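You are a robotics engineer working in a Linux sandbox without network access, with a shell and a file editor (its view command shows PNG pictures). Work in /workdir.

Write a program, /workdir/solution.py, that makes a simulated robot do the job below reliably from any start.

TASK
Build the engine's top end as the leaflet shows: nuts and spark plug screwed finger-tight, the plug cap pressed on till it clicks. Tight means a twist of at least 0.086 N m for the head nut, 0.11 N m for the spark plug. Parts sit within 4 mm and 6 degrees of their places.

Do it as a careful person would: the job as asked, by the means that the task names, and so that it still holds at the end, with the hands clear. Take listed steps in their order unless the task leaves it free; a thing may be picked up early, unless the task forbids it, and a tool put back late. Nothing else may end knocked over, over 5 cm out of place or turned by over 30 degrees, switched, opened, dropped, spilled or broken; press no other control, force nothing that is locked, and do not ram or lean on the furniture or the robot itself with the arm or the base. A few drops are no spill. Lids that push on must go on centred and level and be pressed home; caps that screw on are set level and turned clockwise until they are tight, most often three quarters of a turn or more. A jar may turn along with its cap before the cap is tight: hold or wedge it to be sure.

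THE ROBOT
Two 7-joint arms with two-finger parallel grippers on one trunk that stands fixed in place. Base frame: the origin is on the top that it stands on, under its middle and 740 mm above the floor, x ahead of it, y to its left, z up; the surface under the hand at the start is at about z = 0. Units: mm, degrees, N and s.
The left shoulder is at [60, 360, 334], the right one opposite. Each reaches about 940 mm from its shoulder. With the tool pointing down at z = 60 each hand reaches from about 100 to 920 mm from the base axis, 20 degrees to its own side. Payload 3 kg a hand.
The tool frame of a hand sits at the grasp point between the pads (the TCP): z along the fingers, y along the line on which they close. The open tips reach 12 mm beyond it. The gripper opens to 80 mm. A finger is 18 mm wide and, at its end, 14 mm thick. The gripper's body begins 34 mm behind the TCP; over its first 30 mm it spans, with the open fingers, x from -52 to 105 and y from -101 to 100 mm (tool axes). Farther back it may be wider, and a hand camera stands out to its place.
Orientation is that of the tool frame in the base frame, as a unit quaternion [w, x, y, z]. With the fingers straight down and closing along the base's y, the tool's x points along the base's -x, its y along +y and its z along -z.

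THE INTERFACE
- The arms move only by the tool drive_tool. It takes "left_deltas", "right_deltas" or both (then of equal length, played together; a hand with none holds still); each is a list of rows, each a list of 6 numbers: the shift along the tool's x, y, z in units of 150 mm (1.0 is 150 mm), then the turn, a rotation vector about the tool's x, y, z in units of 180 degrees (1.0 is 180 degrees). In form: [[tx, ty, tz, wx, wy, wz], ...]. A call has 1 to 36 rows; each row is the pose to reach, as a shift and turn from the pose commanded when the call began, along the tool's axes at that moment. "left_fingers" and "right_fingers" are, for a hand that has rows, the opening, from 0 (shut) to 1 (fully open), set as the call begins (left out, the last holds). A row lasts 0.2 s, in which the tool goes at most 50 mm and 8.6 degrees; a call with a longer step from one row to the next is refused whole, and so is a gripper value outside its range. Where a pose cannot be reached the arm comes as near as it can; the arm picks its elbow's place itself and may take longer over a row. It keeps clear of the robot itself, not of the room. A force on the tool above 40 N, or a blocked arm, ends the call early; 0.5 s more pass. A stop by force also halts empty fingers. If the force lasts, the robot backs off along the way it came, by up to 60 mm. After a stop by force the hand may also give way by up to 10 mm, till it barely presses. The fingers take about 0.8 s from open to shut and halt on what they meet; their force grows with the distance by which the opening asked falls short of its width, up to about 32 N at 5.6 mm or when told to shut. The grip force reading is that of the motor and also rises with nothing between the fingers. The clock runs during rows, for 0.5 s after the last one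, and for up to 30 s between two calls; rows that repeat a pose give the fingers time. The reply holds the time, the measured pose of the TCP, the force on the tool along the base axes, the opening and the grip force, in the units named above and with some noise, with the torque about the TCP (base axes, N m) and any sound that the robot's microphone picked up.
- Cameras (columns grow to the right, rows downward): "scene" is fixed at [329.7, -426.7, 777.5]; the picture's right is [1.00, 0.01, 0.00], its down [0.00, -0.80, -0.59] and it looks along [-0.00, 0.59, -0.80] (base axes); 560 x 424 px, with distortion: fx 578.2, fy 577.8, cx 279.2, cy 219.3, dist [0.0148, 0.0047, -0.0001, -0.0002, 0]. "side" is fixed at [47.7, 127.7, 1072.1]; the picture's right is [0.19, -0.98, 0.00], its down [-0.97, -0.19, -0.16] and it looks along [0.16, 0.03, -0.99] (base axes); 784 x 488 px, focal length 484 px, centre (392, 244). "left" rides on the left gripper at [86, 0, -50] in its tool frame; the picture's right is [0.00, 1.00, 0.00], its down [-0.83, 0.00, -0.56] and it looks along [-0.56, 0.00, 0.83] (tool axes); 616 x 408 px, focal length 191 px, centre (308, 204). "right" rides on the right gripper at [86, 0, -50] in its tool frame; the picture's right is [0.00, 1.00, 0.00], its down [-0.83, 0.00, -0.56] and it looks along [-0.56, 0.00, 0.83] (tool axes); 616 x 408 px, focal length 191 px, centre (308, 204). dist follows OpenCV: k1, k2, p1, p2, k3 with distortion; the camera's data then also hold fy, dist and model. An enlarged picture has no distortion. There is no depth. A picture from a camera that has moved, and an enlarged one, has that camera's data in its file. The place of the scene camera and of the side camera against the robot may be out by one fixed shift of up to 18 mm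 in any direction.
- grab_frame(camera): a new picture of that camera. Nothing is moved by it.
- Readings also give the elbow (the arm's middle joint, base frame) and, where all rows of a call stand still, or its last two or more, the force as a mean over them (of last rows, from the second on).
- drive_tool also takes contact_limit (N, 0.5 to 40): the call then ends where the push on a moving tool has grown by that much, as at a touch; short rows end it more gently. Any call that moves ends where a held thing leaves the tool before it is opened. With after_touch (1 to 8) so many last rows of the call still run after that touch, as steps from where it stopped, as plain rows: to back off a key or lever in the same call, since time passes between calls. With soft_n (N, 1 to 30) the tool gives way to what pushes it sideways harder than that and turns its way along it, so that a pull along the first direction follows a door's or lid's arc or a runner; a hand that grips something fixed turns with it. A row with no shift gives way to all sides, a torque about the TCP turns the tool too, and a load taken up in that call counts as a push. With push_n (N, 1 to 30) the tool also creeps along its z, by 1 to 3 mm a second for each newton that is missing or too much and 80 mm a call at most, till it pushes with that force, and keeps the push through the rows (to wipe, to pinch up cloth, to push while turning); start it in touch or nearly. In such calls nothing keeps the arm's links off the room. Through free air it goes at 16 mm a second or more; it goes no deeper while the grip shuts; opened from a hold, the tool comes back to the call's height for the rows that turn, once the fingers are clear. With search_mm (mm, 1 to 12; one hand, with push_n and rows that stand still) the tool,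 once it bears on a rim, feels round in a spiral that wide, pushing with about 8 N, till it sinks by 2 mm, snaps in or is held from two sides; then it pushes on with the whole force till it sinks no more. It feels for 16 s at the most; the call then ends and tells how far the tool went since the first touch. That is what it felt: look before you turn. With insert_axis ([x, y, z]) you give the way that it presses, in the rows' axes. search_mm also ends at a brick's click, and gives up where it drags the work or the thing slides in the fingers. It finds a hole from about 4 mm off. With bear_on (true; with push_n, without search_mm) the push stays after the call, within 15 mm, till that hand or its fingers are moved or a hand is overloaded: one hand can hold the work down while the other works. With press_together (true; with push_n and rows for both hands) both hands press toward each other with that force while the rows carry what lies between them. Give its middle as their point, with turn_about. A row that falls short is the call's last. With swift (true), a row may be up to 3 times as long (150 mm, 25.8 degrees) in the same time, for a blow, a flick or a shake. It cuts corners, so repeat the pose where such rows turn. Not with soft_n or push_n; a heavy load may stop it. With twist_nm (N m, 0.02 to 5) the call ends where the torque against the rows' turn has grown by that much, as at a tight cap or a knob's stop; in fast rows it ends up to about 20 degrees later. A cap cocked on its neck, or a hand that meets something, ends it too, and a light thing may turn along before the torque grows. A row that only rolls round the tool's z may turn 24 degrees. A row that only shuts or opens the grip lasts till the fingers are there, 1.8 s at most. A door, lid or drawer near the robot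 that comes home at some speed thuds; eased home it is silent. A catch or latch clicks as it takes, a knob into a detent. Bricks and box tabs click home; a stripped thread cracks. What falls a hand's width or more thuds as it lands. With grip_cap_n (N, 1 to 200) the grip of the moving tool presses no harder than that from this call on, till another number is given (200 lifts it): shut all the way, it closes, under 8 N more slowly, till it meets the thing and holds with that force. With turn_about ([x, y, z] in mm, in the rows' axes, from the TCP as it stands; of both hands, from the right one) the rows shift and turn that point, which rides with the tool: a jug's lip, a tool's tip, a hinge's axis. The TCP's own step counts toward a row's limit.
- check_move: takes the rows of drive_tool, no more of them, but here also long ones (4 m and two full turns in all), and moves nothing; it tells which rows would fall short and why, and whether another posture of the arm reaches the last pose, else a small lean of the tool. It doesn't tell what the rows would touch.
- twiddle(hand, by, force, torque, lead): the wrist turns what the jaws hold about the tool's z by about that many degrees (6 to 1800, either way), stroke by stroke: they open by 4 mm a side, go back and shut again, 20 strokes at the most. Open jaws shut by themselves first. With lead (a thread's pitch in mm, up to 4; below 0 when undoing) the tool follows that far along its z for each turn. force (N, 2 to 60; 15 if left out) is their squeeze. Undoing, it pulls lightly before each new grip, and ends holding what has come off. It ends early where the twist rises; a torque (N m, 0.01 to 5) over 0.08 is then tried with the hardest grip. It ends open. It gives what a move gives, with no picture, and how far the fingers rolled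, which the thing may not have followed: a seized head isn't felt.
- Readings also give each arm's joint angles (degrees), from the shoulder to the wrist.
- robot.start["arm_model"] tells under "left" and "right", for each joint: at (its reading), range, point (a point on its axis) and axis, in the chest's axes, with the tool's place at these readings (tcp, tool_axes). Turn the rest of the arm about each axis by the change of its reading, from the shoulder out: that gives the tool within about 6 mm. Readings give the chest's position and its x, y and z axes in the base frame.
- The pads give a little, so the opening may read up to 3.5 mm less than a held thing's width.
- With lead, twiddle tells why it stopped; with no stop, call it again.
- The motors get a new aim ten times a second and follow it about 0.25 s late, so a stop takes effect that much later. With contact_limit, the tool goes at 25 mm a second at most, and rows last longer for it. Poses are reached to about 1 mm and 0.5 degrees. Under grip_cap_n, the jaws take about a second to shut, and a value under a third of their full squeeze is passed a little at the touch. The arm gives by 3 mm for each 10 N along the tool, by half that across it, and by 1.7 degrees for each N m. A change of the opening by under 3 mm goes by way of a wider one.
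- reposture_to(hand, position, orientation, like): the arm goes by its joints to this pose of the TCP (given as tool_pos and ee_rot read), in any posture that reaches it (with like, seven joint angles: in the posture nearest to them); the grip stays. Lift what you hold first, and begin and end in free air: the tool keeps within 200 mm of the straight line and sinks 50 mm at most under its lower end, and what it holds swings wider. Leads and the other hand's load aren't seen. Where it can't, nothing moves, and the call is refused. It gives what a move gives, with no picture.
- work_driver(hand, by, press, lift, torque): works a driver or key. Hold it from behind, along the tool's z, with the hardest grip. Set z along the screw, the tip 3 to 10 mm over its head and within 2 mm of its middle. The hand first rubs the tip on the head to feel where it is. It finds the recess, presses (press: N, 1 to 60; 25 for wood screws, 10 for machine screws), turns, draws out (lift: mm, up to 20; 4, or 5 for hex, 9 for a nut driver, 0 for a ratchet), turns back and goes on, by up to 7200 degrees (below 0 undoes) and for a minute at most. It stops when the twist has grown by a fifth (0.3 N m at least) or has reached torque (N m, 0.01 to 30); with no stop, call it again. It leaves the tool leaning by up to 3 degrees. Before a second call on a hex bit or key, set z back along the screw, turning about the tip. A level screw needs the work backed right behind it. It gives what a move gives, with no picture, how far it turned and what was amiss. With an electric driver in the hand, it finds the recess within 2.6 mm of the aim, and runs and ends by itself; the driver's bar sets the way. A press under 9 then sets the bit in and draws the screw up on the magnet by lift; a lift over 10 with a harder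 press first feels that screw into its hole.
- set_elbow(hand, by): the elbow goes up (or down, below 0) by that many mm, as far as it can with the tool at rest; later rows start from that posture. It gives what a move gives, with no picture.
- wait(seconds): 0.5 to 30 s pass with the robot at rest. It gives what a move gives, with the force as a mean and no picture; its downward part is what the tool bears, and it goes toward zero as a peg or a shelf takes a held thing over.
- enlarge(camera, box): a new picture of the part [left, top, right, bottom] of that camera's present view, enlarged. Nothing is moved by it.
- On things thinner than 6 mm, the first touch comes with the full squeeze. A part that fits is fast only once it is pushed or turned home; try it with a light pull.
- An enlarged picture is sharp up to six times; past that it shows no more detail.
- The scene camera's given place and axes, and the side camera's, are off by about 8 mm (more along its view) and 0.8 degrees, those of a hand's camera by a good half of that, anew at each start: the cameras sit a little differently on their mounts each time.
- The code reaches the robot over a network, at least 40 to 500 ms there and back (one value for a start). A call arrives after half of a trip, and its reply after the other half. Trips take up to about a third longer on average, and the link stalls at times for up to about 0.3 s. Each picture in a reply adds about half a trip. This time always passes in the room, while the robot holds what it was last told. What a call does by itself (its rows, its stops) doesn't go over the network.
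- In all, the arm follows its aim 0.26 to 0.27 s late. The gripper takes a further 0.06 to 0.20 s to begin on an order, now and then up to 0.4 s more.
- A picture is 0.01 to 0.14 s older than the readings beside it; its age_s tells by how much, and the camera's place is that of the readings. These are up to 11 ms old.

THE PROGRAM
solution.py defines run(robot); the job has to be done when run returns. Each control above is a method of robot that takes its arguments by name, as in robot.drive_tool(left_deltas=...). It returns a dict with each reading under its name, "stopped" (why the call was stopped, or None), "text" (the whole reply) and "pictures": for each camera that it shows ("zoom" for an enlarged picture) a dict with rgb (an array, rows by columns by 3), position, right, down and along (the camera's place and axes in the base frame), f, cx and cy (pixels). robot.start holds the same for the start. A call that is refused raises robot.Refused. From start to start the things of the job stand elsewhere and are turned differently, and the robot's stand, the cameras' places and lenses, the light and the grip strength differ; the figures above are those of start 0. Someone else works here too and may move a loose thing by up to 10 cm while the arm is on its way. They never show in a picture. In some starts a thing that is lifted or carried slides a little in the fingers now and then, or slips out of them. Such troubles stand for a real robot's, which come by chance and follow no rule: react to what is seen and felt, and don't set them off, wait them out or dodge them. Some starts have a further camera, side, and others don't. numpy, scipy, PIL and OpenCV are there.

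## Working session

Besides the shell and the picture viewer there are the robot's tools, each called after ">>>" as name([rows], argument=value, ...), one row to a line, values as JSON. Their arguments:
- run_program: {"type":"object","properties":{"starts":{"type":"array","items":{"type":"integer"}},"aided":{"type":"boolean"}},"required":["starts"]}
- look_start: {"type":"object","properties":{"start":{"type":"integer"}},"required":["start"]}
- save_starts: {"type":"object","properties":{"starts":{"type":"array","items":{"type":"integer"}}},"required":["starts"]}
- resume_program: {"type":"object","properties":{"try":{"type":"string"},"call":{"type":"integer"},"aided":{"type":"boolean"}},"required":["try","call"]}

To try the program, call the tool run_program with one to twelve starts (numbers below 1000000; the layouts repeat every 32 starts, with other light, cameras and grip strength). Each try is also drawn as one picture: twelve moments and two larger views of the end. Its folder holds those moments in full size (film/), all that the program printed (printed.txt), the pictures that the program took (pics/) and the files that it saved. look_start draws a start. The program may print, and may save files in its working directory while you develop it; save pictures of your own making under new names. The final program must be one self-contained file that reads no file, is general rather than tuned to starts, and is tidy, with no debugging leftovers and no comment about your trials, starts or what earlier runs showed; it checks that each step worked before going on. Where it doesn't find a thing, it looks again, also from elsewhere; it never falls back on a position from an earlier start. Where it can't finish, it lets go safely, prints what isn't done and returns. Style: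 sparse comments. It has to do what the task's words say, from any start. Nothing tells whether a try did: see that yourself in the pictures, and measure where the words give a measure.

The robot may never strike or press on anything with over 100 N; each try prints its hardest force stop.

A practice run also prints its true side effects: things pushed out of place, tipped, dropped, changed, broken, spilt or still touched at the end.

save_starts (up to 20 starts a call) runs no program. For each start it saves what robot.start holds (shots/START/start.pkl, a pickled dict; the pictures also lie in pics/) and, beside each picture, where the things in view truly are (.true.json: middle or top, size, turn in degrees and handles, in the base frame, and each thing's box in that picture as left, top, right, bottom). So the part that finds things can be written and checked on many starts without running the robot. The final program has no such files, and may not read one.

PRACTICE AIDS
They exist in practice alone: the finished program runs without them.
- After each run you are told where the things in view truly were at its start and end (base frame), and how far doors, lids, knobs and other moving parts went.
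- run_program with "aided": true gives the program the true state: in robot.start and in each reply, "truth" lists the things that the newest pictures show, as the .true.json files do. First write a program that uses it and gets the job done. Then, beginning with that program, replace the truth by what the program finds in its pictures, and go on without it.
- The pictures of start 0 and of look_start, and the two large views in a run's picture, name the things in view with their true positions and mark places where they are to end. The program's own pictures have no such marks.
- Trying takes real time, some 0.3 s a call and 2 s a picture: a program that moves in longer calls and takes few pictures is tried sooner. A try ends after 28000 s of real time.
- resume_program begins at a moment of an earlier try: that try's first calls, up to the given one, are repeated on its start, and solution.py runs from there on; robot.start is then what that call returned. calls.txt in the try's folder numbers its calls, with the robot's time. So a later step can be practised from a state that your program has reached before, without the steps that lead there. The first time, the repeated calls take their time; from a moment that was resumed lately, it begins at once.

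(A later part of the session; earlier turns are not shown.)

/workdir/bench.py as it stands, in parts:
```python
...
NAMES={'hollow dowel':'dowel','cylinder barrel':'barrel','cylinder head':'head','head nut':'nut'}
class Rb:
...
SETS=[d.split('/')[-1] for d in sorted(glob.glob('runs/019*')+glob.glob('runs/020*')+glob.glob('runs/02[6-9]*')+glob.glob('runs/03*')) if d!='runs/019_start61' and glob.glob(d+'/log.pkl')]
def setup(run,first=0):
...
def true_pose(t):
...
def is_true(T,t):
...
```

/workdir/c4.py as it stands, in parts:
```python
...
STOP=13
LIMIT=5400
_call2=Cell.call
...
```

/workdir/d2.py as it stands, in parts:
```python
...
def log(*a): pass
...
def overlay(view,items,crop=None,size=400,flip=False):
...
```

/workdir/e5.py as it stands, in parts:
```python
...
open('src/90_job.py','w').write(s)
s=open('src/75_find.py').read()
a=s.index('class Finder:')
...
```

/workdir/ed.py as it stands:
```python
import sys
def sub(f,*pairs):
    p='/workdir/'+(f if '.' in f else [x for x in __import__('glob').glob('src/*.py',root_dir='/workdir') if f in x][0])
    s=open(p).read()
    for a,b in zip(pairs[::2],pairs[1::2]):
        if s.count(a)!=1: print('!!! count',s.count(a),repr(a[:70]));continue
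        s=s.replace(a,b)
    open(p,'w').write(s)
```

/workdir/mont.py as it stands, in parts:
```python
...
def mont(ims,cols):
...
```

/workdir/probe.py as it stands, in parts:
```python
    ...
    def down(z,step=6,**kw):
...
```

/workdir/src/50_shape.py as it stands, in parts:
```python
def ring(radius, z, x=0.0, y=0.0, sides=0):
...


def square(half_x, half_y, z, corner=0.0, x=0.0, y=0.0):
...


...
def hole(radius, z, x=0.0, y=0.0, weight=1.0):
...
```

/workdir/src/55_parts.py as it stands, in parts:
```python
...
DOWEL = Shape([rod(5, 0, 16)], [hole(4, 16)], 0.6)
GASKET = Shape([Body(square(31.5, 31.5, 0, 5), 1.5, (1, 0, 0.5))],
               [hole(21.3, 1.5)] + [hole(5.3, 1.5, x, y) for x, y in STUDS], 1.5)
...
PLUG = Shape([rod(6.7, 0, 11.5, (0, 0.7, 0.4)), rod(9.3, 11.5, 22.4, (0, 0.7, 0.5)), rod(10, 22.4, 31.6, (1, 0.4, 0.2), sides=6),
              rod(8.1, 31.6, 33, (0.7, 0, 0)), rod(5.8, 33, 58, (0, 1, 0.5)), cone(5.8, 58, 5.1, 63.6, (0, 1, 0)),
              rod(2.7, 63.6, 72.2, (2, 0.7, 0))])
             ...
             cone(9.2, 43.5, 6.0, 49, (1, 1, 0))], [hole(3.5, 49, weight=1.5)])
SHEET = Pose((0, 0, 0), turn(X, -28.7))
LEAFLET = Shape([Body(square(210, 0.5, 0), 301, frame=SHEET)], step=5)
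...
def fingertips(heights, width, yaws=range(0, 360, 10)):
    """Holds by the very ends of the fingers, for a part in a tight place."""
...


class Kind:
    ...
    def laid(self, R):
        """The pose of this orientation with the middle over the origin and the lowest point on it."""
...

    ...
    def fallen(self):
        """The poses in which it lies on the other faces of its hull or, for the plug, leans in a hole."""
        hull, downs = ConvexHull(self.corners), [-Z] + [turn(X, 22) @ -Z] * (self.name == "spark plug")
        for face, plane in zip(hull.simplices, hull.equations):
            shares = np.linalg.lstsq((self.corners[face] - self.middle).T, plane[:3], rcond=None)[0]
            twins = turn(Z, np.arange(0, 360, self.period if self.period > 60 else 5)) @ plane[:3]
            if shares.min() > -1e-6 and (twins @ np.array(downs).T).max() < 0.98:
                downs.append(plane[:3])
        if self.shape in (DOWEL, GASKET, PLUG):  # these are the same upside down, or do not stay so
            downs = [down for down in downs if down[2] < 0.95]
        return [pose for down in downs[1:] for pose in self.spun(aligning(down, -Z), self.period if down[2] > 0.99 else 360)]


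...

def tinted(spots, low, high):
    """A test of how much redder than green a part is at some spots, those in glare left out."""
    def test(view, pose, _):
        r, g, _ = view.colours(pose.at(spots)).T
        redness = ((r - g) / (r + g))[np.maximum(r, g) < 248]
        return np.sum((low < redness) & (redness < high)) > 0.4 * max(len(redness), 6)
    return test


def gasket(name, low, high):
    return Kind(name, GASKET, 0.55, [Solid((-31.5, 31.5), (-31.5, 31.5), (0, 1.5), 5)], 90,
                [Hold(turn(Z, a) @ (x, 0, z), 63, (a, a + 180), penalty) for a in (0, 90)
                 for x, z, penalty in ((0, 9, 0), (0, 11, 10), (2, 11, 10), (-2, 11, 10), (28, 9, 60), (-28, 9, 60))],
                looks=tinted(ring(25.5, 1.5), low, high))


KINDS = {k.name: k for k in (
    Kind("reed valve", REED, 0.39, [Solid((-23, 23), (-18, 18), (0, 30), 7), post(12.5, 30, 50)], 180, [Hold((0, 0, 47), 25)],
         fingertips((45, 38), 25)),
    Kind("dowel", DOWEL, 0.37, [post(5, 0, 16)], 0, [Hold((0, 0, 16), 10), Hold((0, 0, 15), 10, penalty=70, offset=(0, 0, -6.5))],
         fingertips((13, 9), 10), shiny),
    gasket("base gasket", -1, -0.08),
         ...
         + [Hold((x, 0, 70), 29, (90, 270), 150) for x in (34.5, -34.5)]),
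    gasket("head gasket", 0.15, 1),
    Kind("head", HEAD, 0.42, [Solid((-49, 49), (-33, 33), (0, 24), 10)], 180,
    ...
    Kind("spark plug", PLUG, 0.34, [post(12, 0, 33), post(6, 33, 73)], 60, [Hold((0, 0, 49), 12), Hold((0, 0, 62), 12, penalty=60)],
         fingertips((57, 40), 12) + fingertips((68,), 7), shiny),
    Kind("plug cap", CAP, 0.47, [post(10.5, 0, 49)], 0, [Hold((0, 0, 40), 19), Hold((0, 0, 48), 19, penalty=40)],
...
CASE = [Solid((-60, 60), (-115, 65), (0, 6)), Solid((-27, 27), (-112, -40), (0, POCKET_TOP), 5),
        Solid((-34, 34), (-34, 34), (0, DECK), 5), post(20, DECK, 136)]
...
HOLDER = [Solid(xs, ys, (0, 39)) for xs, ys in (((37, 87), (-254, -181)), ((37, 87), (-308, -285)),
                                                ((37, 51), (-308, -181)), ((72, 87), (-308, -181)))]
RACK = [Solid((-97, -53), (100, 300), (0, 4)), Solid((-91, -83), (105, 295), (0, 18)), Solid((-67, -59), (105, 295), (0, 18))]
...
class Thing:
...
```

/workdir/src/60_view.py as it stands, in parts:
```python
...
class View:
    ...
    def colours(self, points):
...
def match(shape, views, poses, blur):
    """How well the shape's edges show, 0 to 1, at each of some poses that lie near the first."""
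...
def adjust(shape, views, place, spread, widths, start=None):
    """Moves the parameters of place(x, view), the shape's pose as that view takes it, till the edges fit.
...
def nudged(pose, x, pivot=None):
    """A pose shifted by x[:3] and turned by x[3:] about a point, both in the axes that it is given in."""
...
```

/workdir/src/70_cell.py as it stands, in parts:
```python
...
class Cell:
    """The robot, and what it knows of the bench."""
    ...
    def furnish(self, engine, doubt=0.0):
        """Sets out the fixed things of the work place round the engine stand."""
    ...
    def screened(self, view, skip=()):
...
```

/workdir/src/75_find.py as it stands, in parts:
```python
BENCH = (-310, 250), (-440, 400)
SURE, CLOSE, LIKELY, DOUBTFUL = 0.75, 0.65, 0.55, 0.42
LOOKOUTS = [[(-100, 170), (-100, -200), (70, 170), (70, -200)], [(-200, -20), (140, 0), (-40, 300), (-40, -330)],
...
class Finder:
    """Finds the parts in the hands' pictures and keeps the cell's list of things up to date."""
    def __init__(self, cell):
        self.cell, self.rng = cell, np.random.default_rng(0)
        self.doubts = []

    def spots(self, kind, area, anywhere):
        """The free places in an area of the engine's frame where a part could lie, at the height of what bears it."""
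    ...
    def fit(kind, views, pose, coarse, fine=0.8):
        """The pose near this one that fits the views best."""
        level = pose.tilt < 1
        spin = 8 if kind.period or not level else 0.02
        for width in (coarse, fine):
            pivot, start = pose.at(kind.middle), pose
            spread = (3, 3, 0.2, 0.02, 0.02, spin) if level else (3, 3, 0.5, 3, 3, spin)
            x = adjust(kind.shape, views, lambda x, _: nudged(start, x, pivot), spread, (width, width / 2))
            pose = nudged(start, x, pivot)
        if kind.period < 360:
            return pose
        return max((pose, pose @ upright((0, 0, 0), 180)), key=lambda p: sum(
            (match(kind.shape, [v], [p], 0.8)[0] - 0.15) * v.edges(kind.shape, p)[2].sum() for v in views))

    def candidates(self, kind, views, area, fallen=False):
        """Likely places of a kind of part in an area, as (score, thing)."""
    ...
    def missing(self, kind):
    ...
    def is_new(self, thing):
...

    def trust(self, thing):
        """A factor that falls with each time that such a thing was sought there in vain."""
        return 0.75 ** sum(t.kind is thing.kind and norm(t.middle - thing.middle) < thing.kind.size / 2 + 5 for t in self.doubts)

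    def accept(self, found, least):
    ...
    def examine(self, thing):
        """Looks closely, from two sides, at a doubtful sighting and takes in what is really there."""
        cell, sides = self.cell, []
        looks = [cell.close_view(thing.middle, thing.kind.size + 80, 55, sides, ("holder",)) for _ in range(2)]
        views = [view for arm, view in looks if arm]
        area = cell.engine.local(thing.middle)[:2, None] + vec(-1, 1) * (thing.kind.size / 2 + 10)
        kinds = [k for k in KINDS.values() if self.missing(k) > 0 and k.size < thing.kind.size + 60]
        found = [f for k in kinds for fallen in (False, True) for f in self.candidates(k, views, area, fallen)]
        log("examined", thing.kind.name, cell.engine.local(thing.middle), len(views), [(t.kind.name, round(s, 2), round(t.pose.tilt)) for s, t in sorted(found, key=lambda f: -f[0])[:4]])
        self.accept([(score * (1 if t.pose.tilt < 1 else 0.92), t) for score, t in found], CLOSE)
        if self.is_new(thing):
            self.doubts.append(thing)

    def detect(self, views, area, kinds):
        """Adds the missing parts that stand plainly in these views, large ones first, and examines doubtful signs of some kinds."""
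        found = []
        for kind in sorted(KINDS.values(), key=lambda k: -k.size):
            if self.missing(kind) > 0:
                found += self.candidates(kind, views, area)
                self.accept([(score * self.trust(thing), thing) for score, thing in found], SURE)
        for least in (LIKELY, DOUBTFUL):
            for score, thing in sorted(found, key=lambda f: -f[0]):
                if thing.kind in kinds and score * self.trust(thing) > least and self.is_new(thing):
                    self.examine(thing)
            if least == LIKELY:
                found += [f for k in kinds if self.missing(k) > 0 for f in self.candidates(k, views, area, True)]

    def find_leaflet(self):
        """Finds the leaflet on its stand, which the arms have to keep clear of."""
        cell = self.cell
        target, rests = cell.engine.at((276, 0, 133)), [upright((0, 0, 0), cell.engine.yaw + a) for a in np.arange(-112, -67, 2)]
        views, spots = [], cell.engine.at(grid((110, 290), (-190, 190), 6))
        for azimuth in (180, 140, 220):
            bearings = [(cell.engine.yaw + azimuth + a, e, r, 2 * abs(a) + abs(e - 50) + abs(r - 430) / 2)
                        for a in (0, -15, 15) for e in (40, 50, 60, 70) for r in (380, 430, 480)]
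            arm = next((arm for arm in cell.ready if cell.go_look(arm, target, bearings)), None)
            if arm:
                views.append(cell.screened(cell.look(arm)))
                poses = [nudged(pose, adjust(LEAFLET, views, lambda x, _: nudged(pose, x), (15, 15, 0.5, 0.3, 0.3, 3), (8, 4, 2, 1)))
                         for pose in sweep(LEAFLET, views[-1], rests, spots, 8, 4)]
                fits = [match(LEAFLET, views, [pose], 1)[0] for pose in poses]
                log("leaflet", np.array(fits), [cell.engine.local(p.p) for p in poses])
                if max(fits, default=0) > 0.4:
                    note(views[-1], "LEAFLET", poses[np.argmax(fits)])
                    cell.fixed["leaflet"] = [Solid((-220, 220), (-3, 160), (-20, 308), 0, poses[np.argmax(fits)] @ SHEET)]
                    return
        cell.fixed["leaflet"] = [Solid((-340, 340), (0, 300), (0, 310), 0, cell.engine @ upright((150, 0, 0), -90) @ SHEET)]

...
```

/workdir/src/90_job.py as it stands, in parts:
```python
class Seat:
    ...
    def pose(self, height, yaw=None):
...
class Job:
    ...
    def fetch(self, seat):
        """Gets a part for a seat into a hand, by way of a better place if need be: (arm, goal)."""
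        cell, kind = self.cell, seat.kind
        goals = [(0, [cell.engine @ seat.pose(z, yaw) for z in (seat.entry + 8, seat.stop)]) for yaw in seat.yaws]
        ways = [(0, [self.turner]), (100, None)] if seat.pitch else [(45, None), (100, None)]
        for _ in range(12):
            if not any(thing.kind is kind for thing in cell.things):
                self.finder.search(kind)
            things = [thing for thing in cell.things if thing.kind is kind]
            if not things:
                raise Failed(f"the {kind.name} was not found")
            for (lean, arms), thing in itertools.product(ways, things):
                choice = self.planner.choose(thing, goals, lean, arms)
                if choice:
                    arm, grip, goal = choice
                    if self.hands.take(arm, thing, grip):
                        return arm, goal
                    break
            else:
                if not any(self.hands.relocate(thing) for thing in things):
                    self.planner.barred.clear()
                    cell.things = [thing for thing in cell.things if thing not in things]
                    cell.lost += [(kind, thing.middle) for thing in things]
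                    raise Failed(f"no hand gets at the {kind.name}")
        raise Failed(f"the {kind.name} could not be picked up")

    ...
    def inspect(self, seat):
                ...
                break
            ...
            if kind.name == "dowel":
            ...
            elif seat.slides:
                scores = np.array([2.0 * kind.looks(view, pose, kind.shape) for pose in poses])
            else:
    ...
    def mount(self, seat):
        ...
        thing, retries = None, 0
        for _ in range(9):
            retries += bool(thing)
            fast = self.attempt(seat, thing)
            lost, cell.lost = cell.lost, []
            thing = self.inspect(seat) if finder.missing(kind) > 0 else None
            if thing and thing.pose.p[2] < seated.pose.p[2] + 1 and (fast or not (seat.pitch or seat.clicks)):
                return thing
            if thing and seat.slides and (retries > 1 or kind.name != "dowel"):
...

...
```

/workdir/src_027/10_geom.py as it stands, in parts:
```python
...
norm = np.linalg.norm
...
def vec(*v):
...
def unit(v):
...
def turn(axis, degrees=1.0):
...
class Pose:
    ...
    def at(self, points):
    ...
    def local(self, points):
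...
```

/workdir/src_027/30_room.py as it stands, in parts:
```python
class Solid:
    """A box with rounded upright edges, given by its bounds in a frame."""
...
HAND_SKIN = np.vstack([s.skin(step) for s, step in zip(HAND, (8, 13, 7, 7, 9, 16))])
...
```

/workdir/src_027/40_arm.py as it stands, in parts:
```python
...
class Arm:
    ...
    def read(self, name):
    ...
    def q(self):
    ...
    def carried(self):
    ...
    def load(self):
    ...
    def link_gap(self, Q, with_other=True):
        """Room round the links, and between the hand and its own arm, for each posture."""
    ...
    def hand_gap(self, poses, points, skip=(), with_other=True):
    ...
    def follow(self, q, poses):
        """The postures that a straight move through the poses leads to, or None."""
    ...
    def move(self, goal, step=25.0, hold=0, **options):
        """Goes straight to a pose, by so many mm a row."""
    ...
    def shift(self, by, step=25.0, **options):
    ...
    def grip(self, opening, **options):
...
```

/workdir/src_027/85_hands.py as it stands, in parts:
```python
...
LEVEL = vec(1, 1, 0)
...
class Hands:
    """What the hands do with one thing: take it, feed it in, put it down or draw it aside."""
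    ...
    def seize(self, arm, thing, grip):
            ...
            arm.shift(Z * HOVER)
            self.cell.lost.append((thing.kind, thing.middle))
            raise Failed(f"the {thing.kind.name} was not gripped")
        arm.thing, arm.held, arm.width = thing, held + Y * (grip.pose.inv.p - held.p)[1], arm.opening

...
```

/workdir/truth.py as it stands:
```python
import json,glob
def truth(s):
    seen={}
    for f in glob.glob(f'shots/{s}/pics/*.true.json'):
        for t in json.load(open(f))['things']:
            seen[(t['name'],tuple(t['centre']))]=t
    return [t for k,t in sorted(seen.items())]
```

View /workdir/v/a.png

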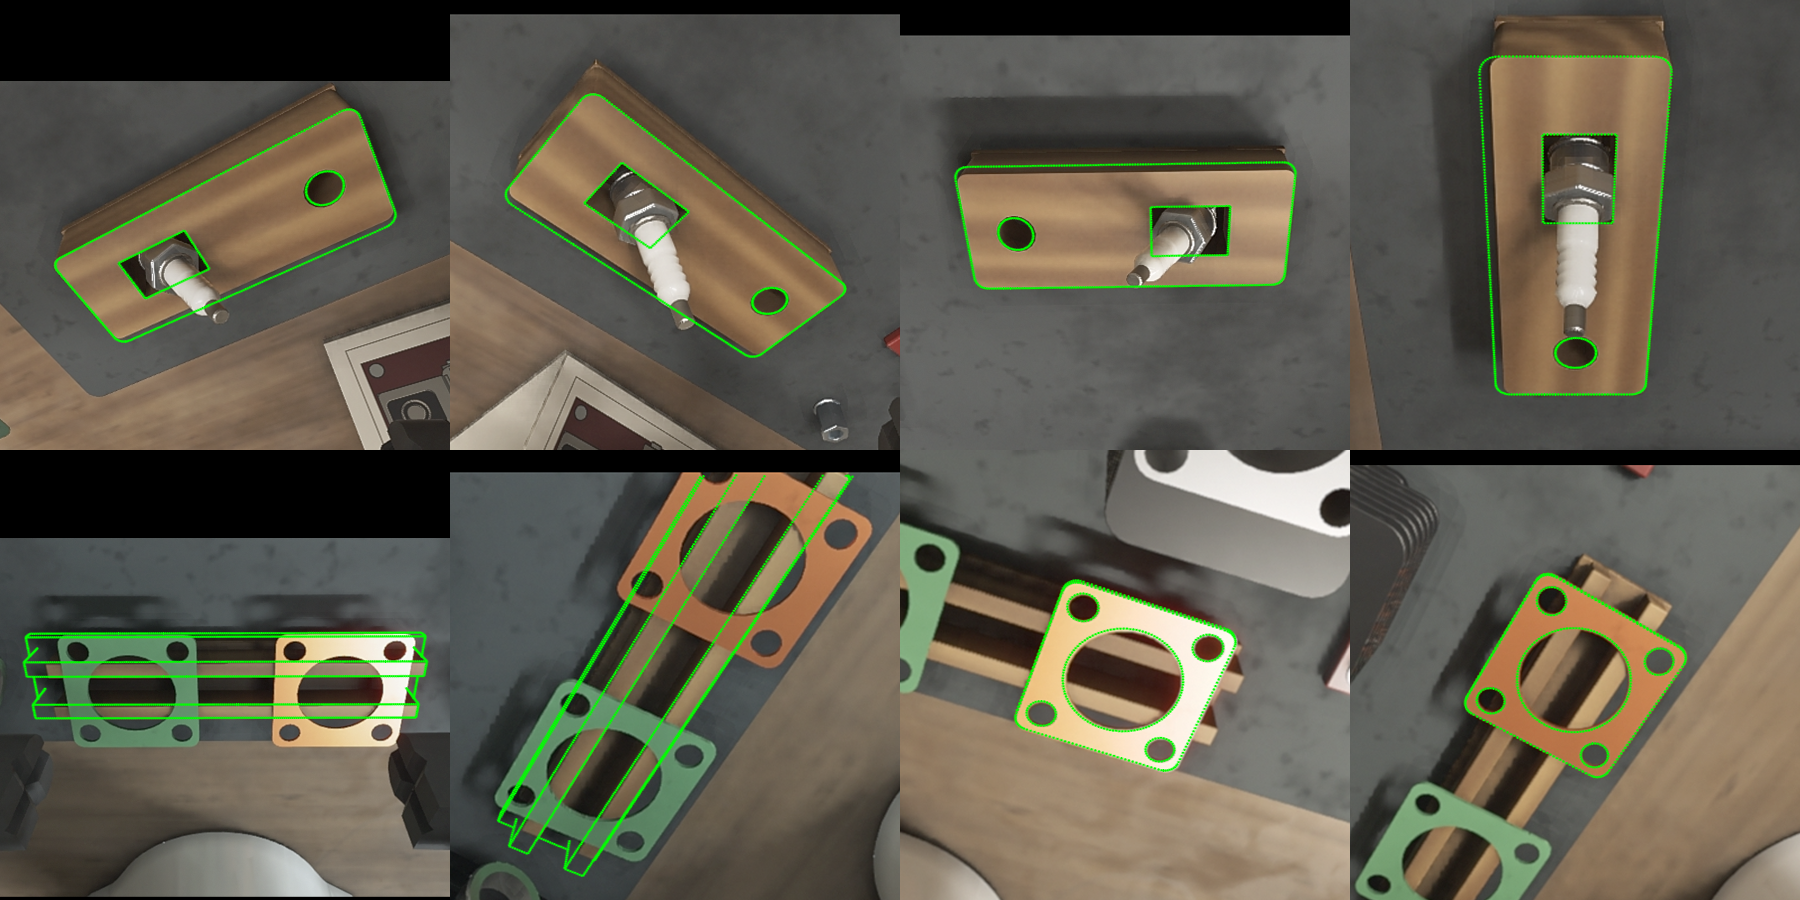

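```bash
cd /workdir; cat > e8.py <<'E'
from ed import sub
sub('55_','''HOLDER = [Solid(xs, ys, (0, 39)) for xs, ys in (((37, 87), (-254, -181)), ((37, 87), (-308, -285)),
                                                ((37, 51), (-308, -181)), ((72, 87), (-308, -181)))]''','''HOLDER = [Solid(xs, ys, (0, 32)) for xs, ys in (((40, 90), (-254, -179)), ((40, 90), (-310, -285)),
                                                ((40, 54), (-310, -179)), ((76, 90), (-310, -179)))]''',
'''RACK = [Solid((-97, -53), (100, 300), (0, 4)), Solid((-91, -83), (105, 295), (0, 18)), Solid((-67, -59), (105, 295), (0, 18))]
RACK_TOP = Solid((-91, -59), (105, 295), (0, 18))''','''RACK = [Solid((-97, -53), (105, 286), (0, 4)), Solid((-91, -59), (106, 285), (0, 18))]''')
sub('75_','[RACK_TOP] * kind','RACK[1:] * kind')
E
python3 e8.py; grep -h "found dowel 0.7" runs/028_start*/log.txt; grep -n "found" runs/028_start177/log.txt | cut -c1-90; cat > t15.py <<'E'
from bench import *
R={'spark plug':[], 'reed valve':[]}
for run in SETS:
    cell,V,T=setup(run);things=[Thing(KINDS[t['name']],true_pose(t)) for t in T]
    for t in things:
        if t.kind.name not in R: continue
        cell.things=[x for x in things if x is not t]
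        for v in V:
            w=cell.screened(v);med=np.median(v.rgb[::8,::8].min(-1))+3
            c=w.colours(t.pose.at(np.linspace(38*Z,56*Z,7) if t.kind.name=='spark plug' else np.vstack([square(19,14,30),ring(10,49,sides=4)])))
            if len(c)>3: c=np.median(c,0);R[t.kind.name].append((c.min()/med,c.min()/c.max(),c.min(),c.max()/med,c.max()))
for k,a in R.items(): print(k,len(a));print(np.percentile(a,(0,3,10,50,90,97,100),axis=0).T)
E
OMP_NUM_THREADS=1 python3 t15.py
```

```text
[187 344s p36] found dowel 0.79 [-56.63 216.92   4.7 ] 92.72 None
[180 372s p35] found dowel 0.70 [-68.68 204.76   4.82] 90.14 None
[181 360s p33] found dowel 0.78 [-77.86 216.68   4.97] 90.02 None
[68 93s p15] found dowel 0.78 [-99.25 168.12   8.04] 0.00 None
6:[68 93s p15] found barrel 1.05 [ 43.58 147.35  33.17] 0.00 None
7:[68 93s p15] found head 0.87 [111.77 293.77  11.73] 0.01 None
8:[68 93s p15] found base gasket 0.93 [-75.28 245.21  18.87] 0.00 None
9:[68 93s p15] found spark plug 0.90 [  62.1  -125.3    36.53] 0.00 None
10:[68 93s p15] found reed valve 0.90 [ -42.97 -413.06   25.15] 0.00 None
11:[68 93s p15] found plug cap 0.90 [-155.9  -125.64   24.4 ] 0.00 None
12:[68 93s p15] found nut 1.02 [-124.75 -174.97    8.21] 0.00 None
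13:[68 93s p15] found nut 0.93 [-224.04 -316.37    8.61] 0.00 None
14:[68 93s p15] found nut 0.83 [-230.34  -82.89    8.41] 0.00 None
15:[68 93s p15] found nut 0.83 [-112.43  -12.84    8.47] 0.00 None
16:[68 93s p15] found dowel 0.90 [ 123.78 -109.76    8.03] 0.00 None
17:[68 93s p15] found dowel 0.78 [-99.25 168.12   8.04] 0.00 None
26:[204 434s p37] found dowel 1.13 [-125.49  -69.95    8.03] 0.00 None
spark plug 76
[[  0.45   0.65   0.76   1.25   2.83   3.17   3.49]
 [  0.7    0.72   0.74   0.85   0.97   0.99   0.99]
 [ 21.    37.25  49.5   86.   197.   230.25 242.  ]
 [  0.53   0.77   0.91   1.52   3.04   3.57   3.9 ]
 [ 27.5   44.75  59.5  106.5  210.   233.75 256.  ]]
reed valve 77
[[  0.2    0.23   0.31   0.65   1.26   1.75   2.15]
 [  0.73   0.79   0.84   0.93   0.97   0.99   1.  ]
 [ 13.    16.28  19.    43.5   81.8  117.86 159.  ]
 [  0.21   0.25   0.34   0.71   1.37   1.84   2.24]
 [ 15.    17.14  21.4   47.5   88.6  128.02 166.  ]]
```

```bash
cd /workdir; cat > e9.py <<'E'
from ed import sub
sub('55_','''def gasket(name, low, high):''','''def colourless(spots):
    """A test of whether a part is black, grey or white at some spots."""
    def test(view, pose, _):
        colours = view.colours(pose.at(spots))
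        return np.sum(colours.min(1) > 0.68 * colours.max(1)) >= 0.6 * len(colours)
    return test


def gasket(name, low, high):''',
'looks=tinted(ring(25.5, 1.5), low, high))','looks=tinted(GASKET_FACE, low, high))',
'''         fingertips((45, 38), 25)),''','''         fingertips((45, 38), 25), colourless(np.vstack([square(19, 14, 28), ring(8, 42, sides=4)]))),''',
'gasket("head gasket", 0.15, 1)','gasket("head gasket", 0.01, 1)',
'fingertips((68,), 7), shiny),','fingertips((68,), 7), colourless(np.linspace(26 * Z, 58 * Z, 9))),',
'''SHEET = Pose(''','''GASKET_FACE = ring(25.5, 1.5)
SHEET = Pose(''',
'''        redness = ((r - g) / (r + g))[np.maximum(r, g) < 248]
        return np.sum((low < redness) & (redness < high)) > 0.4 * max(len(redness), 6)''','''        redness = ((r - g) / (r + g))[np.maximum(r, g) < 248]
        return np.sum((low < redness) & (redness < high)) >= 0.4 * max(len(redness), least)''',
'def tinted(spots, low, high):','def tinted(spots, low, high, least=0):')
sub('90_','''                scores = np.array([2.0 * kind.looks(view, pose, kind.shape) for pose in poses])''','''                tint = tinted(GASKET_FACE, *((-1, -0.08) if kind.name == "base gasket" else (0.15, 1)), 6)
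                scores = np.array([2.0 * tint(view, pose, kind.shape) for pose in poses])''',
'''                    cell.things = [thing for thing in cell.things if thing not in things]
''','''                    self.finder.doubts += things
                    cell.things = [thing for thing in cell.things if thing not in things]
''')
s=open('src/75_find.py').read()
a=s.index('    def detect(');b=s.index('    def find_leaflet(')
s=s[:a]+'''    def detect(self, views, area, kinds):
        """Adds the missing parts that stand plainly in these views, large ones first, and examines doubtful signs of some kinds."""
        found = []
        for fallen, kind in itertools.product((False, True), sorted(KINDS.values(), key=lambda k: -k.size)):
            if self.missing(kind) > 0 and (kind in kinds or not fallen):
                found += self.candidates(kind, views, area, fallen)
                self.accept([(score * self.trust(thing), thing) for score, thing in found if thing.pose.tilt < 1], SURE)
                self.follow_up(found, kinds, LIKELY)
        self.follow_up(found, kinds, DOUBTFUL)

    def follow_up(self, found, kinds, least):
        for score, thing in sorted(found, key=lambda f: -f[0]):
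            if thing.kind in kinds and score * self.trust(thing) > least and self.is_new(thing):
                found.remove((score, thing))
                self.examine(thing)

'''+s[b:]
open('src/75_find.py','w').write(s)
E
python3 e9.py; cat > t16.py <<'E'
from bench import *
for run in sorted(glob.glob('runs/028*'))[int(sys.argv[1])::2]:
    V=load(run[5:]);n=int(run.split('start')[1]);cell=Cell(Rb(n));F=Finder(cell);cell.furnish(Pose(*V[-1].rec['E']))
    T={}
    for t in [t for v in V for t in v.rec['truth'] or []]: T[(t['name'],tuple(t['centre']))]=t
    T=[dict(t,name=NAMES.get(t['name'],t['name'])) for t in T.values() if NAMES.get(t['name'],t['name']) in KINDS]
    for l in open(run+'/log.txt'):
        m=re.match(r'\[\d+ \d+s p(\d+)\] examined (.*?) \[(.*?)\] ([12])',l)
        if not m: continue
        i,k,c=int(m[1]),KINDS[m[2]],vec(*map(float,m[3].split()));W=V[i-int(m[4]):i];t0=time.time()
        cell.things=[Thing(KINDS[t['name']],true_pose(t)) for t in T if norm(cell.engine.local(t['centre'])-c)>12]
        cell.wanted=[t.kind.name for t in cell.things]+['dowel','nut','spark plug','plug cap','reed valve']+[k.name]*(k.size>80)
        area=c[:2,None]+vec(-1,1)*(k.size/2+10)
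        f=[f for q in KINDS.values() if F.missing(q)>0 and q.size<k.size+60 for fl in (False,True) for f in F.candidates(q,W,area,fl) if F.is_new(f[1])]
        f.sort(key=lambda f:-f[0]);tr=[x for x in f if is_true(T,x[1])[0]];fa=[x for x in f if not is_true(T,x[1])[0]]
        print(n,i,k.name,c.round(),len(W),*[f'TRUE {s:.2f} t{t.pose.tilt:.0f} d{is_true(T,t)[2]:.1f}' for s,t in tr[:1]],*[f'{t.kind.name[-4:]} {s:.2f} t{t.pose.tilt:.0f} {cell.engine.local(t.middle).round()}' for s,t in fa[:1]],f'{time.time()-t0:.0f}s',flush=True)
        for v in W: v.fields={}
E
export OMP_NUM_THREADS=1; (timeout 560 python3 t16.py 0 > o0.txt 2>&1 &) ; timeout 560 python3 t16.py 1 > o1.txt 2>&1; sleep 10; cat o0.txt o1.txt
```

```text
Traceback (most recent call last):
  File "/workdir/t16.py", line 12, in <module>
    cell.wanted=[t.kind.name for t in cell.things]+['dowel','nut','spark plug','plug cap','reed valve']+[k.name]*(k.size>80)
                                                                                                        ~~~~~~~~^^~~~~~~~~~~
TypeError: can't multiply sequence by non-int of type 'numpy.bool'
Traceback (most recent call last):
  File "/workdir/t16.py", line 12, in <module>
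    cell.wanted=[t.kind.name for t in cell.things]+['dowel','nut','spark plug','plug cap','reed valve']+[k.name]*(k.size>80)
                                                                                                        ~~~~~~~~^^~~~~~~~~~~
TypeError: can't multiply sequence by non-int of type 'numpy.bool'
```

```bash
cd /workdir; sed -i 's/\[k.name\]\*(k.size>80)/[k.name]*int(k.size>80)/' t16.py; export OMP_NUM_THREADS=1; (timeout 560 python3 t16.py 0 > o0.txt 2>&1 &) ; timeout 560 python3 t16.py 1 > o1.txt 2>&1; sleep 10; cat o0.txt o1.txt
```

```text
164 17 spark plug [  66. -264.   36.] 2 TRUE 0.23 t19 d5.0 owel 0.46 t90 [  71. -267.    5.] 11s
164 18 spark plug [-80. 179.   9.] 1 nut 0.42 t96 [-57. 199.   7.] 4s
164 24 spark plug [  68. -261.   36.] 2 TRUE 0.49 t20 d4.0 owel 0.61 t89 [  68. -264.    5.] 13s
164 26 spark plug [  43. -308.   48.] 2 owel 0.26 t95 [  56. -292.   37.] 12s
164 32 dowel [-55.  61.  11.] 2 owel 0.43 t93 [-55.  61.  11.] 6s
164 34 nut [  65. -199.   48.] 2 owel 0.34 t92 [  79. -187.   37.] 5s
164 36 reed valve [-78. 199.  24.] 2 owel 0.85 t93 [-57. 217.   5.] 10s
164 38 reed valve [ 42. -95.  30.] 2 owel 0.32 t0 [ 55. -99.  14.] 12s
164 40 reed valve [ -39. -100.   30.] 2 owel 0.41 t90 [-41. -99.  11.] 9s
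164 42 nut [-52.  59.  13.] 2 owel 0.49 t89 [-51.  65.  11.] 6s
164 44 nut [  45. -188.   46.] 2 nut 0.33 t100 [  65. -201.   39.] 5s
174 17 plug cap [  71. -161.   10.] 2 TRUE 0.56 t90 d1.8 owel 0.30 t94 [  56. -157.    5.] 9s
174 23 plug cap [  71. -161.   11.] 2 TRUE 0.80 t90 d1.9 owel 0.56 t94 [  80. -188.   37.] 8s
174 29 dowel [-52.  64.   6.] 2 nut 0.36 t95 [-50.  62.  13.] 4s
174 31 nut [  66. -200.   48.] 2 owel 0.33 t94 [  50. -187.   37.] 4s
174 33 reed valve [-77. 200.  24.] 2 plug 0.49 t98 [-105.  179.    9.] 7s
179 12 dowel [  77. -403.    8.] 2 TRUE 1.03 t0 d0.9 nut 0.26 t0 [  77. -403.    8.] 3s
179 18 dowel [-101.  185.    5.] 2 plug 0.29 t99 [-91. 180.   9.] 3s
179 20 nut [  62. -292.   46.] 2 owel 0.36 t89 [  52. -301.   37.] 5s
179 22 reed valve [-75. 154.  24.] 2 alve 0.53 t179 [-61. 197.  24.] 11s
179 24 dowel [ -37. -108.   11.] 2 owel 0.52 t0 [ -51. -102.   14.] 6s
165 20 spark plug [140. -15.  11.] 1 owel 0.75 t90 [126. -17.   5.] 6s
165 22 spark plug [  43. -309.   48.] 2 owel 0.51 t95 [  74. -261.   37.] 12s
165 23 spark plug [-58. 180.   9.] 1 owel 0.31 t90 [-50. 178.   5.] 4s
165 29 spark plug [140. -16.  11.] 2 TRUE 0.76 t90 d0.6 owel 0.50 t92 [128. -25.   5.] 13s
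165 31 dowel [-55.  61.  10.] 2 owel 0.32 t91 [-48.  60.  11.] 5s
165 33 dowel [-53. 185.   5.] 2 owel 0.53 t90 [-57. 185.   5.] 3s
165 35 reed valve [-77. 200.  24.] 2 owel 0.42 t91 [-110.  186.    5.] 9s
165 37 nut [  61. -292.   46.] 2 owel 0.31 t94 [  51. -303.   37.] 5s
165 39 nut [  66. -201.   48.] 2 owel 0.34 t90 [  77. -184.   37.] 6s
165 41 reed valve [ 42. -96.  30.] 2 owel 0.45 t94 [  56. -109.   11.] 11s
165 43 plug cap [ 50. -92.  16.] 2 owel 0.48 t94 [  53. -112.   11.] 8s
177 17 head gasket [-75. 145.  19.] 2 TRUE 0.75 t0 d1.2 owel 0.75 t0 [-53. 169.   8.] 11s
177 19 head gasket [-75. 145.  19.] 2 TRUE 0.74 t0 d1.5 owel 0.60 t0 [-54. 167.   8.] 13s
177 21 head gasket [-28. -84.   6.] 2 owel 0.80 t94 [ -53. -109.   10.] 12s
177 23 head gasket [ 29. -84.   7.] 2 alve 0.44 t123 [ -20. -109.   24.] 9s
177 33 dowel [-52. 168.   8.] 2 owel 0.35 t92 [-52. 186.   5.] 2s
177 35 dowel [-99. 122.   8.] 2 owel 0.29 t89 [-104.  112.    5.] 3s
177 37 dowel [-125.  -70.    8.] 2 TRUE 1.12 t0 d1.6 owel 0.38 t90 [-123.  -68.    5.] 4s
177 39 head gasket [-75. 145.  20.] 2 TRUE 0.69 t0 d1.4 owel 0.75 t0 [-54. 167.   8.] 11s
177 41 nut [-99. 120.  11.] 2 owel 0.31 t92 [-105.  114.    5.] 3s
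177 43 reed valve [-77. 200.  24.] 2 plug 0.60 t94 [-105.  211.    9.] 8s
177 45 reed valve [ 43. -96.  30.] 2 owel 0.31 t0 [  55. -101.   14.] 10s
177 47 reed valve [-43. -96.  30.] 2 owel 0.63 t99 [ -54. -108.   11.] 11s
177 49 plug cap [ -36. -107.   16.] 2 nut 0.42 t175 [ -43. -111.   15.] 10s
177 51 nut [  77. -189.   46.] 2 owel 0.30 t90 [  81. -187.   37.] 5s
177 53 nut [-214. -306.    9.] 2 plug 0.25 t29 [-204. -316.   36.] 5s
177 55 spark plug [-52. 180.  10.] 2 owel 0.65 t90 [-96. 184.   5.] 8s
177 57 nut [-49. 170.  10.] 2 owel 0.34 t90 [-52. 185.   5.] 4s
185 17 head gasket [-75. 145.  19.] 2 TRUE 0.78 t0 d0.9 owel 0.78 t0 [-54. 121.   8.] 11s
185 19 head gasket [-75. 145.  19.] 2 TRUE 0.79 t0 d0.9 owel 0.81 t0 [-54. 121.   8.] 11s
185 21 head gasket [ 28. -84.   7.] 2 owel 0.55 t97 [  53. -108.   10.] 12s
185 23 head gasket [-28. -84.   6.] 2 owel 0.56 t90 [ -36. -108.   11.] 11s
185 25 head gasket [  -7. -121.   30.] 2 owel 0.64 t90 [ -36. -112.   11.] 9s
185 35 nut [  65. -201.   48.] 2 owel 0.25 t91 [  66. -202.   37.] 7s
185 37 reed valve [-73. 194.  24.] 2 plug 0.56 t96 [-105.  179.    9.] 7s
185 39 nut [-52. 120.  11.] 2 owel 0.38 t89 [-61. 110.   5.] 3s
185 41 nut [-100.  120.   11.] 2 nut 0.17 t0 [-87. 105.   9.] 3s
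185 43 reed valve [-61. 235.  24.] 2 owel 0.38 t91 [-95. 205.   5.] 6s
185 45 reed valve [ 41. -96.  30.] 2  cap 0.35 t100 [  36. -109.   16.] 7s
185 47 reed valve [-44. -96.  30.] 2 nut 0.40 t101 [ -36. -109.   13.] 12s
185 49 plug cap [ 50. -92.  16.] 2 nut 0.35 t94 [  55. -106.   13.] 13s
185 51 plug cap [ -37. -107.   16.] 2 owel 0.44 t95 [ -57. -109.   11.] 8s
```

```bash
cd /workdir; cat > h3.py <<'E'
from bench import *
V=load('028_start164');E=Pose(*V[20].rec['E']);cell=Cell(Rb(164));cell.furnish(E);W=[cell.screened(V[i]) for i in (15,16,22,23)];k=KINDS['spark plug']
R=[]
for z in (0,3,6):
  for spin in (0,15,30,45):
    P=E@(k.laid(turn(X,-23)@turn(Z,spin))+vec(65,-263,z));m=P.at(k.middle)
    x=adjust(PLUG,W,lambda x,_:nudged(P,x,m),(3,3,3,4,4,8),(2,1,.5,.3));Q=nudged(P,x,m);R.append((Finder.score(k,W,Q),Q,spin))
for s,Q,spin in sorted(R,key=lambda r:-r[0])[:4]: print(s,spin,E.local(Q.at(k.middle)),Q.tilt,E.local(Q.at(k.corners))[:,2].min(),[round(Finder.score(k,[v],Q,True),2) for v in W])
Q=max(R,key=lambda r:r[0])[1]
ims=[overlay(v,[(PLUG,Q)],1.6,450) for v in W]
cv2.imwrite('v/a.png',mont(ims,4))
for k in KINDS.values(): print(k.name,len(k.standing),len(k.fallen),sorted({round(p.tilt) for p in k.fallen}),k.grain)
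E
OMP_NUM_THREADS=1 python3 h3.py | sed 's/np.float64//g; s/array//g'
```

```text
0.8334909444331107 30 [  65.11 -261.82   42.74] 23.558661118974957 6.582105520988348 [(0.83), (0.75), (0.8), (0.72)]
0.8318042686891673 30 [  65.11 -261.81   42.77] 23.549634736338785 6.607954634763599 [(0.83), (0.75), (0.8), (0.72)]
0.8313949557997342 30 [  65.11 -261.8    42.79] 23.551854892844368 6.630589302527845 [(0.83), (0.74), (0.8), (0.72)]
0.8047550222296842 45 [  65.07 -261.78   42.79] 23.578800748348197 6.649386415269692 [(0.82), (0.71), (0.75), (0.71)]
reed valve 20 420 [59, 65, 72, 90, 106, 118, 126, 180] 2.9046570752924508
dowel 1 20 [90] 1.5
base gasket 10 80 [90] 3.3986624136246264
barrel 51 561 [64, 90, 105, 180] 4.0
head gasket 10 80 [90] 3.3986624136246264
head 23 113 [96, 98, 180] 4.0
nut 5 30 [94, 180] 1.5
spark plug 7 80 [22, 99] 3.0737599125501003
plug cap 1 41 [92, 180] 2.1324164696418944
```

View /workdir/v/a.png

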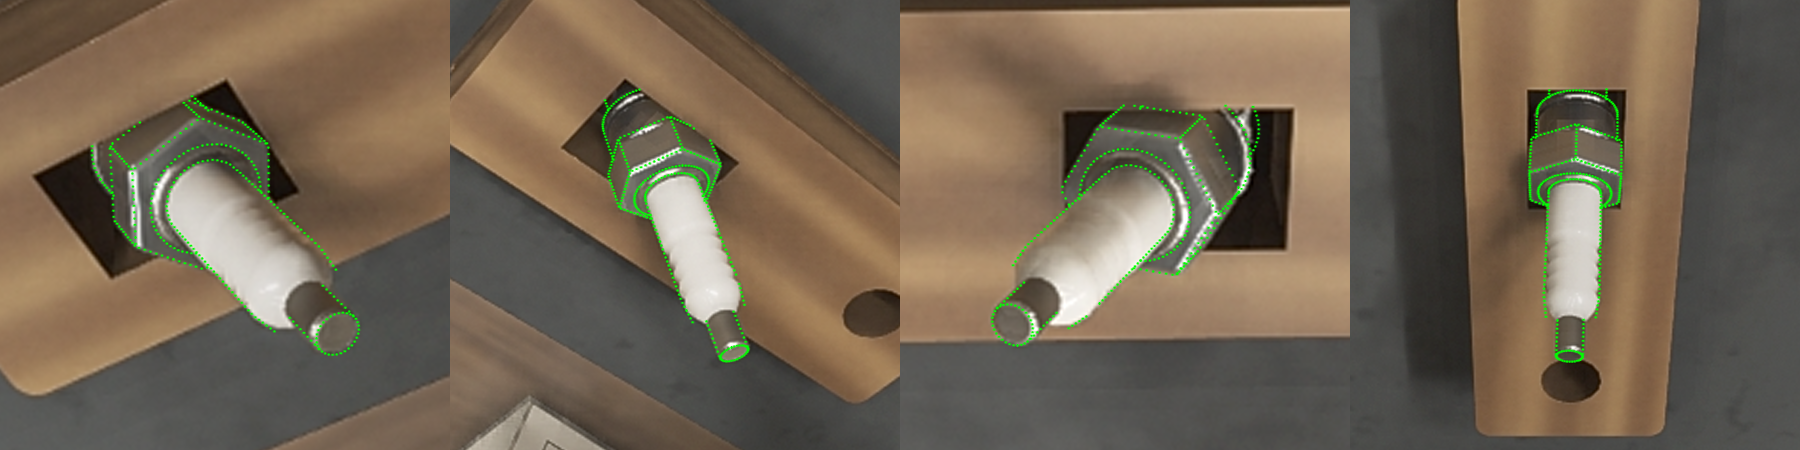

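```bash
cd /workdir; cat > e10.py <<'E'
from ed import sub
sub('55_','''HOLDER = [Solid(xs, ys, (0, 32)) for xs, ys in (((40, 90), (-254, -179)), ((40, 90), (-310, -285)),
                                                ((40, 54), (-310, -179)), ((76, 90), (-310, -179)))]''','''HOLDER = [Solid((40, 90), (-310, -179), (0, 6)), Solid((40, 90), (-254, -179), (0, 32)), Solid((40, 90), (-310, -285), (0, 32)),
          Solid((40, 54), (-310, -179), (0, 32)), Solid((76, 90), (-310, -179), (0, 32))]''',
'''        """The poses in which it lies on the other faces of its hull or, for the plug, leans in a hole."""
        hull, downs = ConvexHull(self.corners), [-Z] + [turn(X, 22) @ -Z] * (self.name == "spark plug")
        for face, plane in zip(hull.simplices, hull.equations):
''','''        """The poses in which it leans on something or lies on the other faces of its hull."""
        hull = ConvexHull(self.corners)
        downs = [turn(axis, tilt) @ -Z for axis, tilt in [(X, 0), *LEANS.get(self.shape, ())]]
        for face, plane in zip(hull.simplices, hull.equations) if self.shape not in LEANS else ():
''','''        if self.shape in (DOWEL, GASKET, PLUG):  # these are the same upside down, or do not stay so
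            downs = [down for down in downs if down[2] < 0.95]
''','','''GASKET_FACE = ''','''LEANS = {PLUG: [(X, 23), (Y, 23), (X, 90)], DOWEL: [(X, 90)], GASKET: [(X, 17)]}
GASKET_FACE = ''')
sub('75_','[CASE[0]] + RACK[1:] * kind.name.endswith("gasket") + HOLDER * anywhere','[CASE[0], HOLDER[0]] + RACK[1:] * (kind.shape is GASKET) + HOLDER[1:] * anywhere',
'(3, 3, 0.5, 3, 3, spin)','(3, 3, 1, 3, 3, spin)',
'self.doubts = []','self.examined, self.missed = [], []',
'''    def trust(self, thing):
        """A factor that falls with each time that such a thing was sought there in vain."""
        return 0.75 ** sum(t.kind is thing.kind and norm(t.middle - thing.middle) < thing.kind.size / 2 + 5 for t in self.doubts)''',
'''    def trust(self, thing, close=False):
        """A factor that falls each time that such a thing was reached for or, unless seen close, looked for there in vain."""
        vain = self.missed + ([] if close else self.examined)
        return 0.75 ** sum(t.kind is thing.kind and norm(t.middle - thing.middle) < thing.kind.size / 2 + 5 for t in vain)''',
'''        kinds = [k for k in KINDS.values() if self.missing(k) > 0 and k.size < thing.kind.size + 60]
        found = [f for k in kinds for fallen in (False, True) for f in self.candidates(k, views, area, fallen)]
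''','''        found = self.candidates(thing.kind, views, area) + self.candidates(thing.kind, views, area, True)
''','''        self.accept([(score * (1 if t.pose.tilt < 1 else 0.92), t) for score, t in found], CLOSE)
        if self.is_new(thing):
            self.doubts.append(thing)''','''        self.accept([(score * self.trust(t, True), t) for score, t in found], CLOSE)
        if self.is_new(thing):
            self.examined.append(thing)''','''            self.doubts.append(thing)
            return False''','''            self.missed.append(thing)
            return False''','0.75, 0.65, 0.55, 0.42','0.75, 0.62, 0.55, 0.42')
sub('90_','self.finder.doubts += things','self.finder.missed += things',
'''            lost, cell.lost = cell.lost, []
''','''            lost, cell.lost = cell.lost, []
            if count % 3 == 2:
                finder.missed.clear()
''','''        for _ in range(9):
            retries''','''        for count in range(9):
            retries''')
sub('85_','''            self.cell.lost.append((thing.kind, thing.middle))
''','''            self.cell.lost.append((thing.kind, thing.middle))
            self.finder.missed.append(thing)
''')
E
python3 e10.py; cat > drop.py <<'E'
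_take=Hands.take
DROPPED=set();RNG=[]
def take(self,arm,thing,grip):
    ok=_take(self,arm,thing,grip)
    if not RNG:
        RNG.append(np.random.default_rng(int(abs(self.cell.robot.start['left_tool_pos'][0]*1000+self.cell.robot.start['right_tool_pos'][1]*10))))
        RNG.append(list(RNG[0].choice(DROPS[1],DROPS[0],replace=False)));log('will drop',RNG[1])
    if ok and thing.kind.name in RNG[1]:
        RNG[1].remove(thing.kind.name)
        far=unit((arm.pose.p-arm.engine.p)*LEVEL)
        for ax in RNG[0].permutation([(0,40,0),(0,-40,0),(25,0,0),(-25,0,0)]):
            P=(arm.aim+Z*(thing.kind.size/4-10))@Pose(R=turn(ax*1.))
            path=arm.follow(arm.q,[arm.pose,P])
            if path is not None and arm.link_gap(path).min()>8 and arm.hand_gap([P],HAND_SKIN)[0]>8: arm.move(P);break
        log('DROP',thing.kind.name,self.cell.engine.local(arm.carried.p))
        t=arm.thing;arm.thing=None;arm.grip(arm.opening+20);arm.shift(60*Z);arm.grip(0);arm.thing=t;arm.shift(5*Z)
    return ok
Hands.take=take
E
sed -i 's/^LIMIT=5400/LIMIT=7500/; s/LIMIT+=200;raise RuntimeError(.dev time limit.)/LIMIT+=2000;raise RuntimeError("dev time limit")/' c4.py
python3 - <<'E'
import re
s=open('/workdir/t16.py').read()
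s=s.replace("for q in KINDS.values() if F.missing(q)>0 and q.size<k.size+60","for q in [k]").replace("        cell.things=[Thing","        if not any(t['name']==k.name and norm(cell.engine.local(t['centre'])-c)<12 for t in T): continue\n        cell.things=[Thing")
open('/workdir/t17.py','w').write(s)
E
export OMP_NUM_THREADS=1; (timeout 560 python3 t17.py 0 > o0.txt 2>&1 &) ; timeout 560 python3 t17.py 1 > o1.txt 2>&1; sleep 10; cat o0.txt o1.txt
cat > t18.py <<'E'
from bench import *
for r,names in (('027_start137',['reed valve']),('027_start128',['dowel']),('027_start140',['dowel']),('027_start147',['dowel'])):
    V=load(r);n=int(r[-3:]);cell=Cell(Rb(n));F=Finder(cell);cell.furnish(Pose(*V[-1].rec['E']));k=KINDS[names[0]]
    print(r,len(V));print(''.join(l for l in open(f'runs/{r}/log.txt') if ' drag' in l))
    if n==137:
        for i in (16,17):
            t0=time.time();f=F.candidates(k,[V[i]],vec(18,-346)[:,None]+(-135,135),True);print(i,[(round(s,2),cell.engine.local(t.middle).round(),round(t.pose.tilt)) for s,t in f],time.time()-t0)
        s,t=max(f,key=lambda f:f[0]);cv2.imwrite('v/a.png',mont([overlay(V[i],[(k.shape,t.pose)],1.8,450) for i in (16,17)],2))
E
python3 t18.py | sed 's/np.float64//g; s/array//g'
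```

```text
164 17 spark plug [  66. -264.   36.] 2 TRUE 0.64 t22 d2.0 plug 0.23 t92 [  71. -253.   41.] 2s
164 24 spark plug [  68. -261.   36.] 2 TRUE 0.75 t23 d2.0 plug 0.22 t92 [  65. -250.   40.] 2s
174 17 plug cap [  71. -161.   10.] 2 TRUE 0.56 t90 d2.0  cap 0.21 t97 [  54. -170.    9.] 1s
174 23 plug cap [  71. -161.   11.] 2 TRUE 0.81 t90 d2.3  cap 0.20 t177 [  88. -165.   22.] 2s
179 12 dowel [  77. -403.    8.] 2 TRUE 1.03 t0 d0.9 owel 0.29 t91 [  75. -416.    5.] 1s
165 20 spark plug [140. -15.  11.] 1 TRUE 0.82 t91 d1.6 plug 0.32 t28 [121. -22.  36.] 1s
165 29 spark plug [140. -16.  11.] 2 TRUE 0.76 t90 d0.8 plug 0.26 t89 [124. -26.  11.] 2s
177 17 head gasket [-75. 145.  19.] 2 TRUE 0.78 t0 d0.8 sket 0.17 t22 [-96. 136.   8.] 1s
177 19 head gasket [-75. 145.  19.] 2 TRUE 0.76 t0 d1.4 sket 0.36 t17 [-77. 145.  28.] 1s
177 37 dowel [-125.  -70.    8.] 2 TRUE 1.12 t0 d1.6 owel 0.32 t0 [-132.  -76.    8.] 1s
177 39 head gasket [-75. 145.  20.] 2 TRUE 0.73 t0 d1.2 sket 0.24 t0 [-73. 195.  19.] 1s
185 17 head gasket [-75. 145.  19.] 2 TRUE 0.79 t0 d0.9 sket 0.23 t18 [-60. 146.  28.] 1s
185 19 head gasket [-75. 145.  19.] 2 TRUE 0.79 t0 d0.9 sket 0.21 t22 [-78. 196.  24.] 1s
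027_start137 68
[83 165s p18] drag reed valve left 0.00 [  48.41 -304.19   88.27] [-35.   0.   0.]

16 [((0.78), ([  16., -346.,   16.]), 57), ((0.14), ([  54., -304.,   57.]), 174), ((0.12), ([  47., -315.,   22.]), 78)] 14.41105842590332
17 [((0.78), ([  16., -346.,   16.]), 57), ((0.14), ([  54., -304.,   57.]), 175), ((0.12), ([  47., -315.,   22.]), 79)] 8.362173557281494
027_start128 44
[268 439s p37] drag dowel left 0.00 [-183.41 -183.56   15.99] [35.  0.  0.]
[275 481s p38] drag dowel left 0.00 [-191.53 -186.97   16.03] [35.  0.  0.]
[300 542s p39] dragged [33.6 -0.3  0.2] [-4.61 -0.62 13.42]
[303 545s p40] drag dowel left 15.00 [-158.06 -187.9    15.78] [35.  0.  0.]
[322 602s p41] dragged [33.4 -0.7 -3.6] [-0.79 -0.8   0.64]

027_start140 93
[227 383s p31] drag dowel left 0.00 [  57.8  -269.14   44.48] [-60.   0.   0.]
[260 433s p33] drag dowel left 0.00 [  54.62 -271.19   44.32] [-51.96  30.     0.  ]

027_start147 110
[79 131s p12] drag dowel left 30.00 [ 96.26 -30.93  15.96] [35.  0.  0.]
[96 183s p13] dragged [34.5  0.  -3.8] [ 0.39 -0.06  0.06]
[153 284s p25] drag dowel left 15.00 [  54.27 -268.7    44.32] [-51.96  30.     0.  ]
[183 349s p27] drag dowel left 15.00 [  54.24 -271.38   44.16] [-51.96  30.     0.  ]
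[210 386s p29] drag dowel left 15.00 [  54.37 -271.57   44.02] [-51.96  30.     0.  ]
[237 426s p31] drag dowel left 15.00 [  48.24 -272.65   44.01] [-51.96  30.     0.  ]
[264 482s p33] drag dowel left 15.00 [  53.81 -280.97   44.02] [-51.96  30.     0.  ]
```

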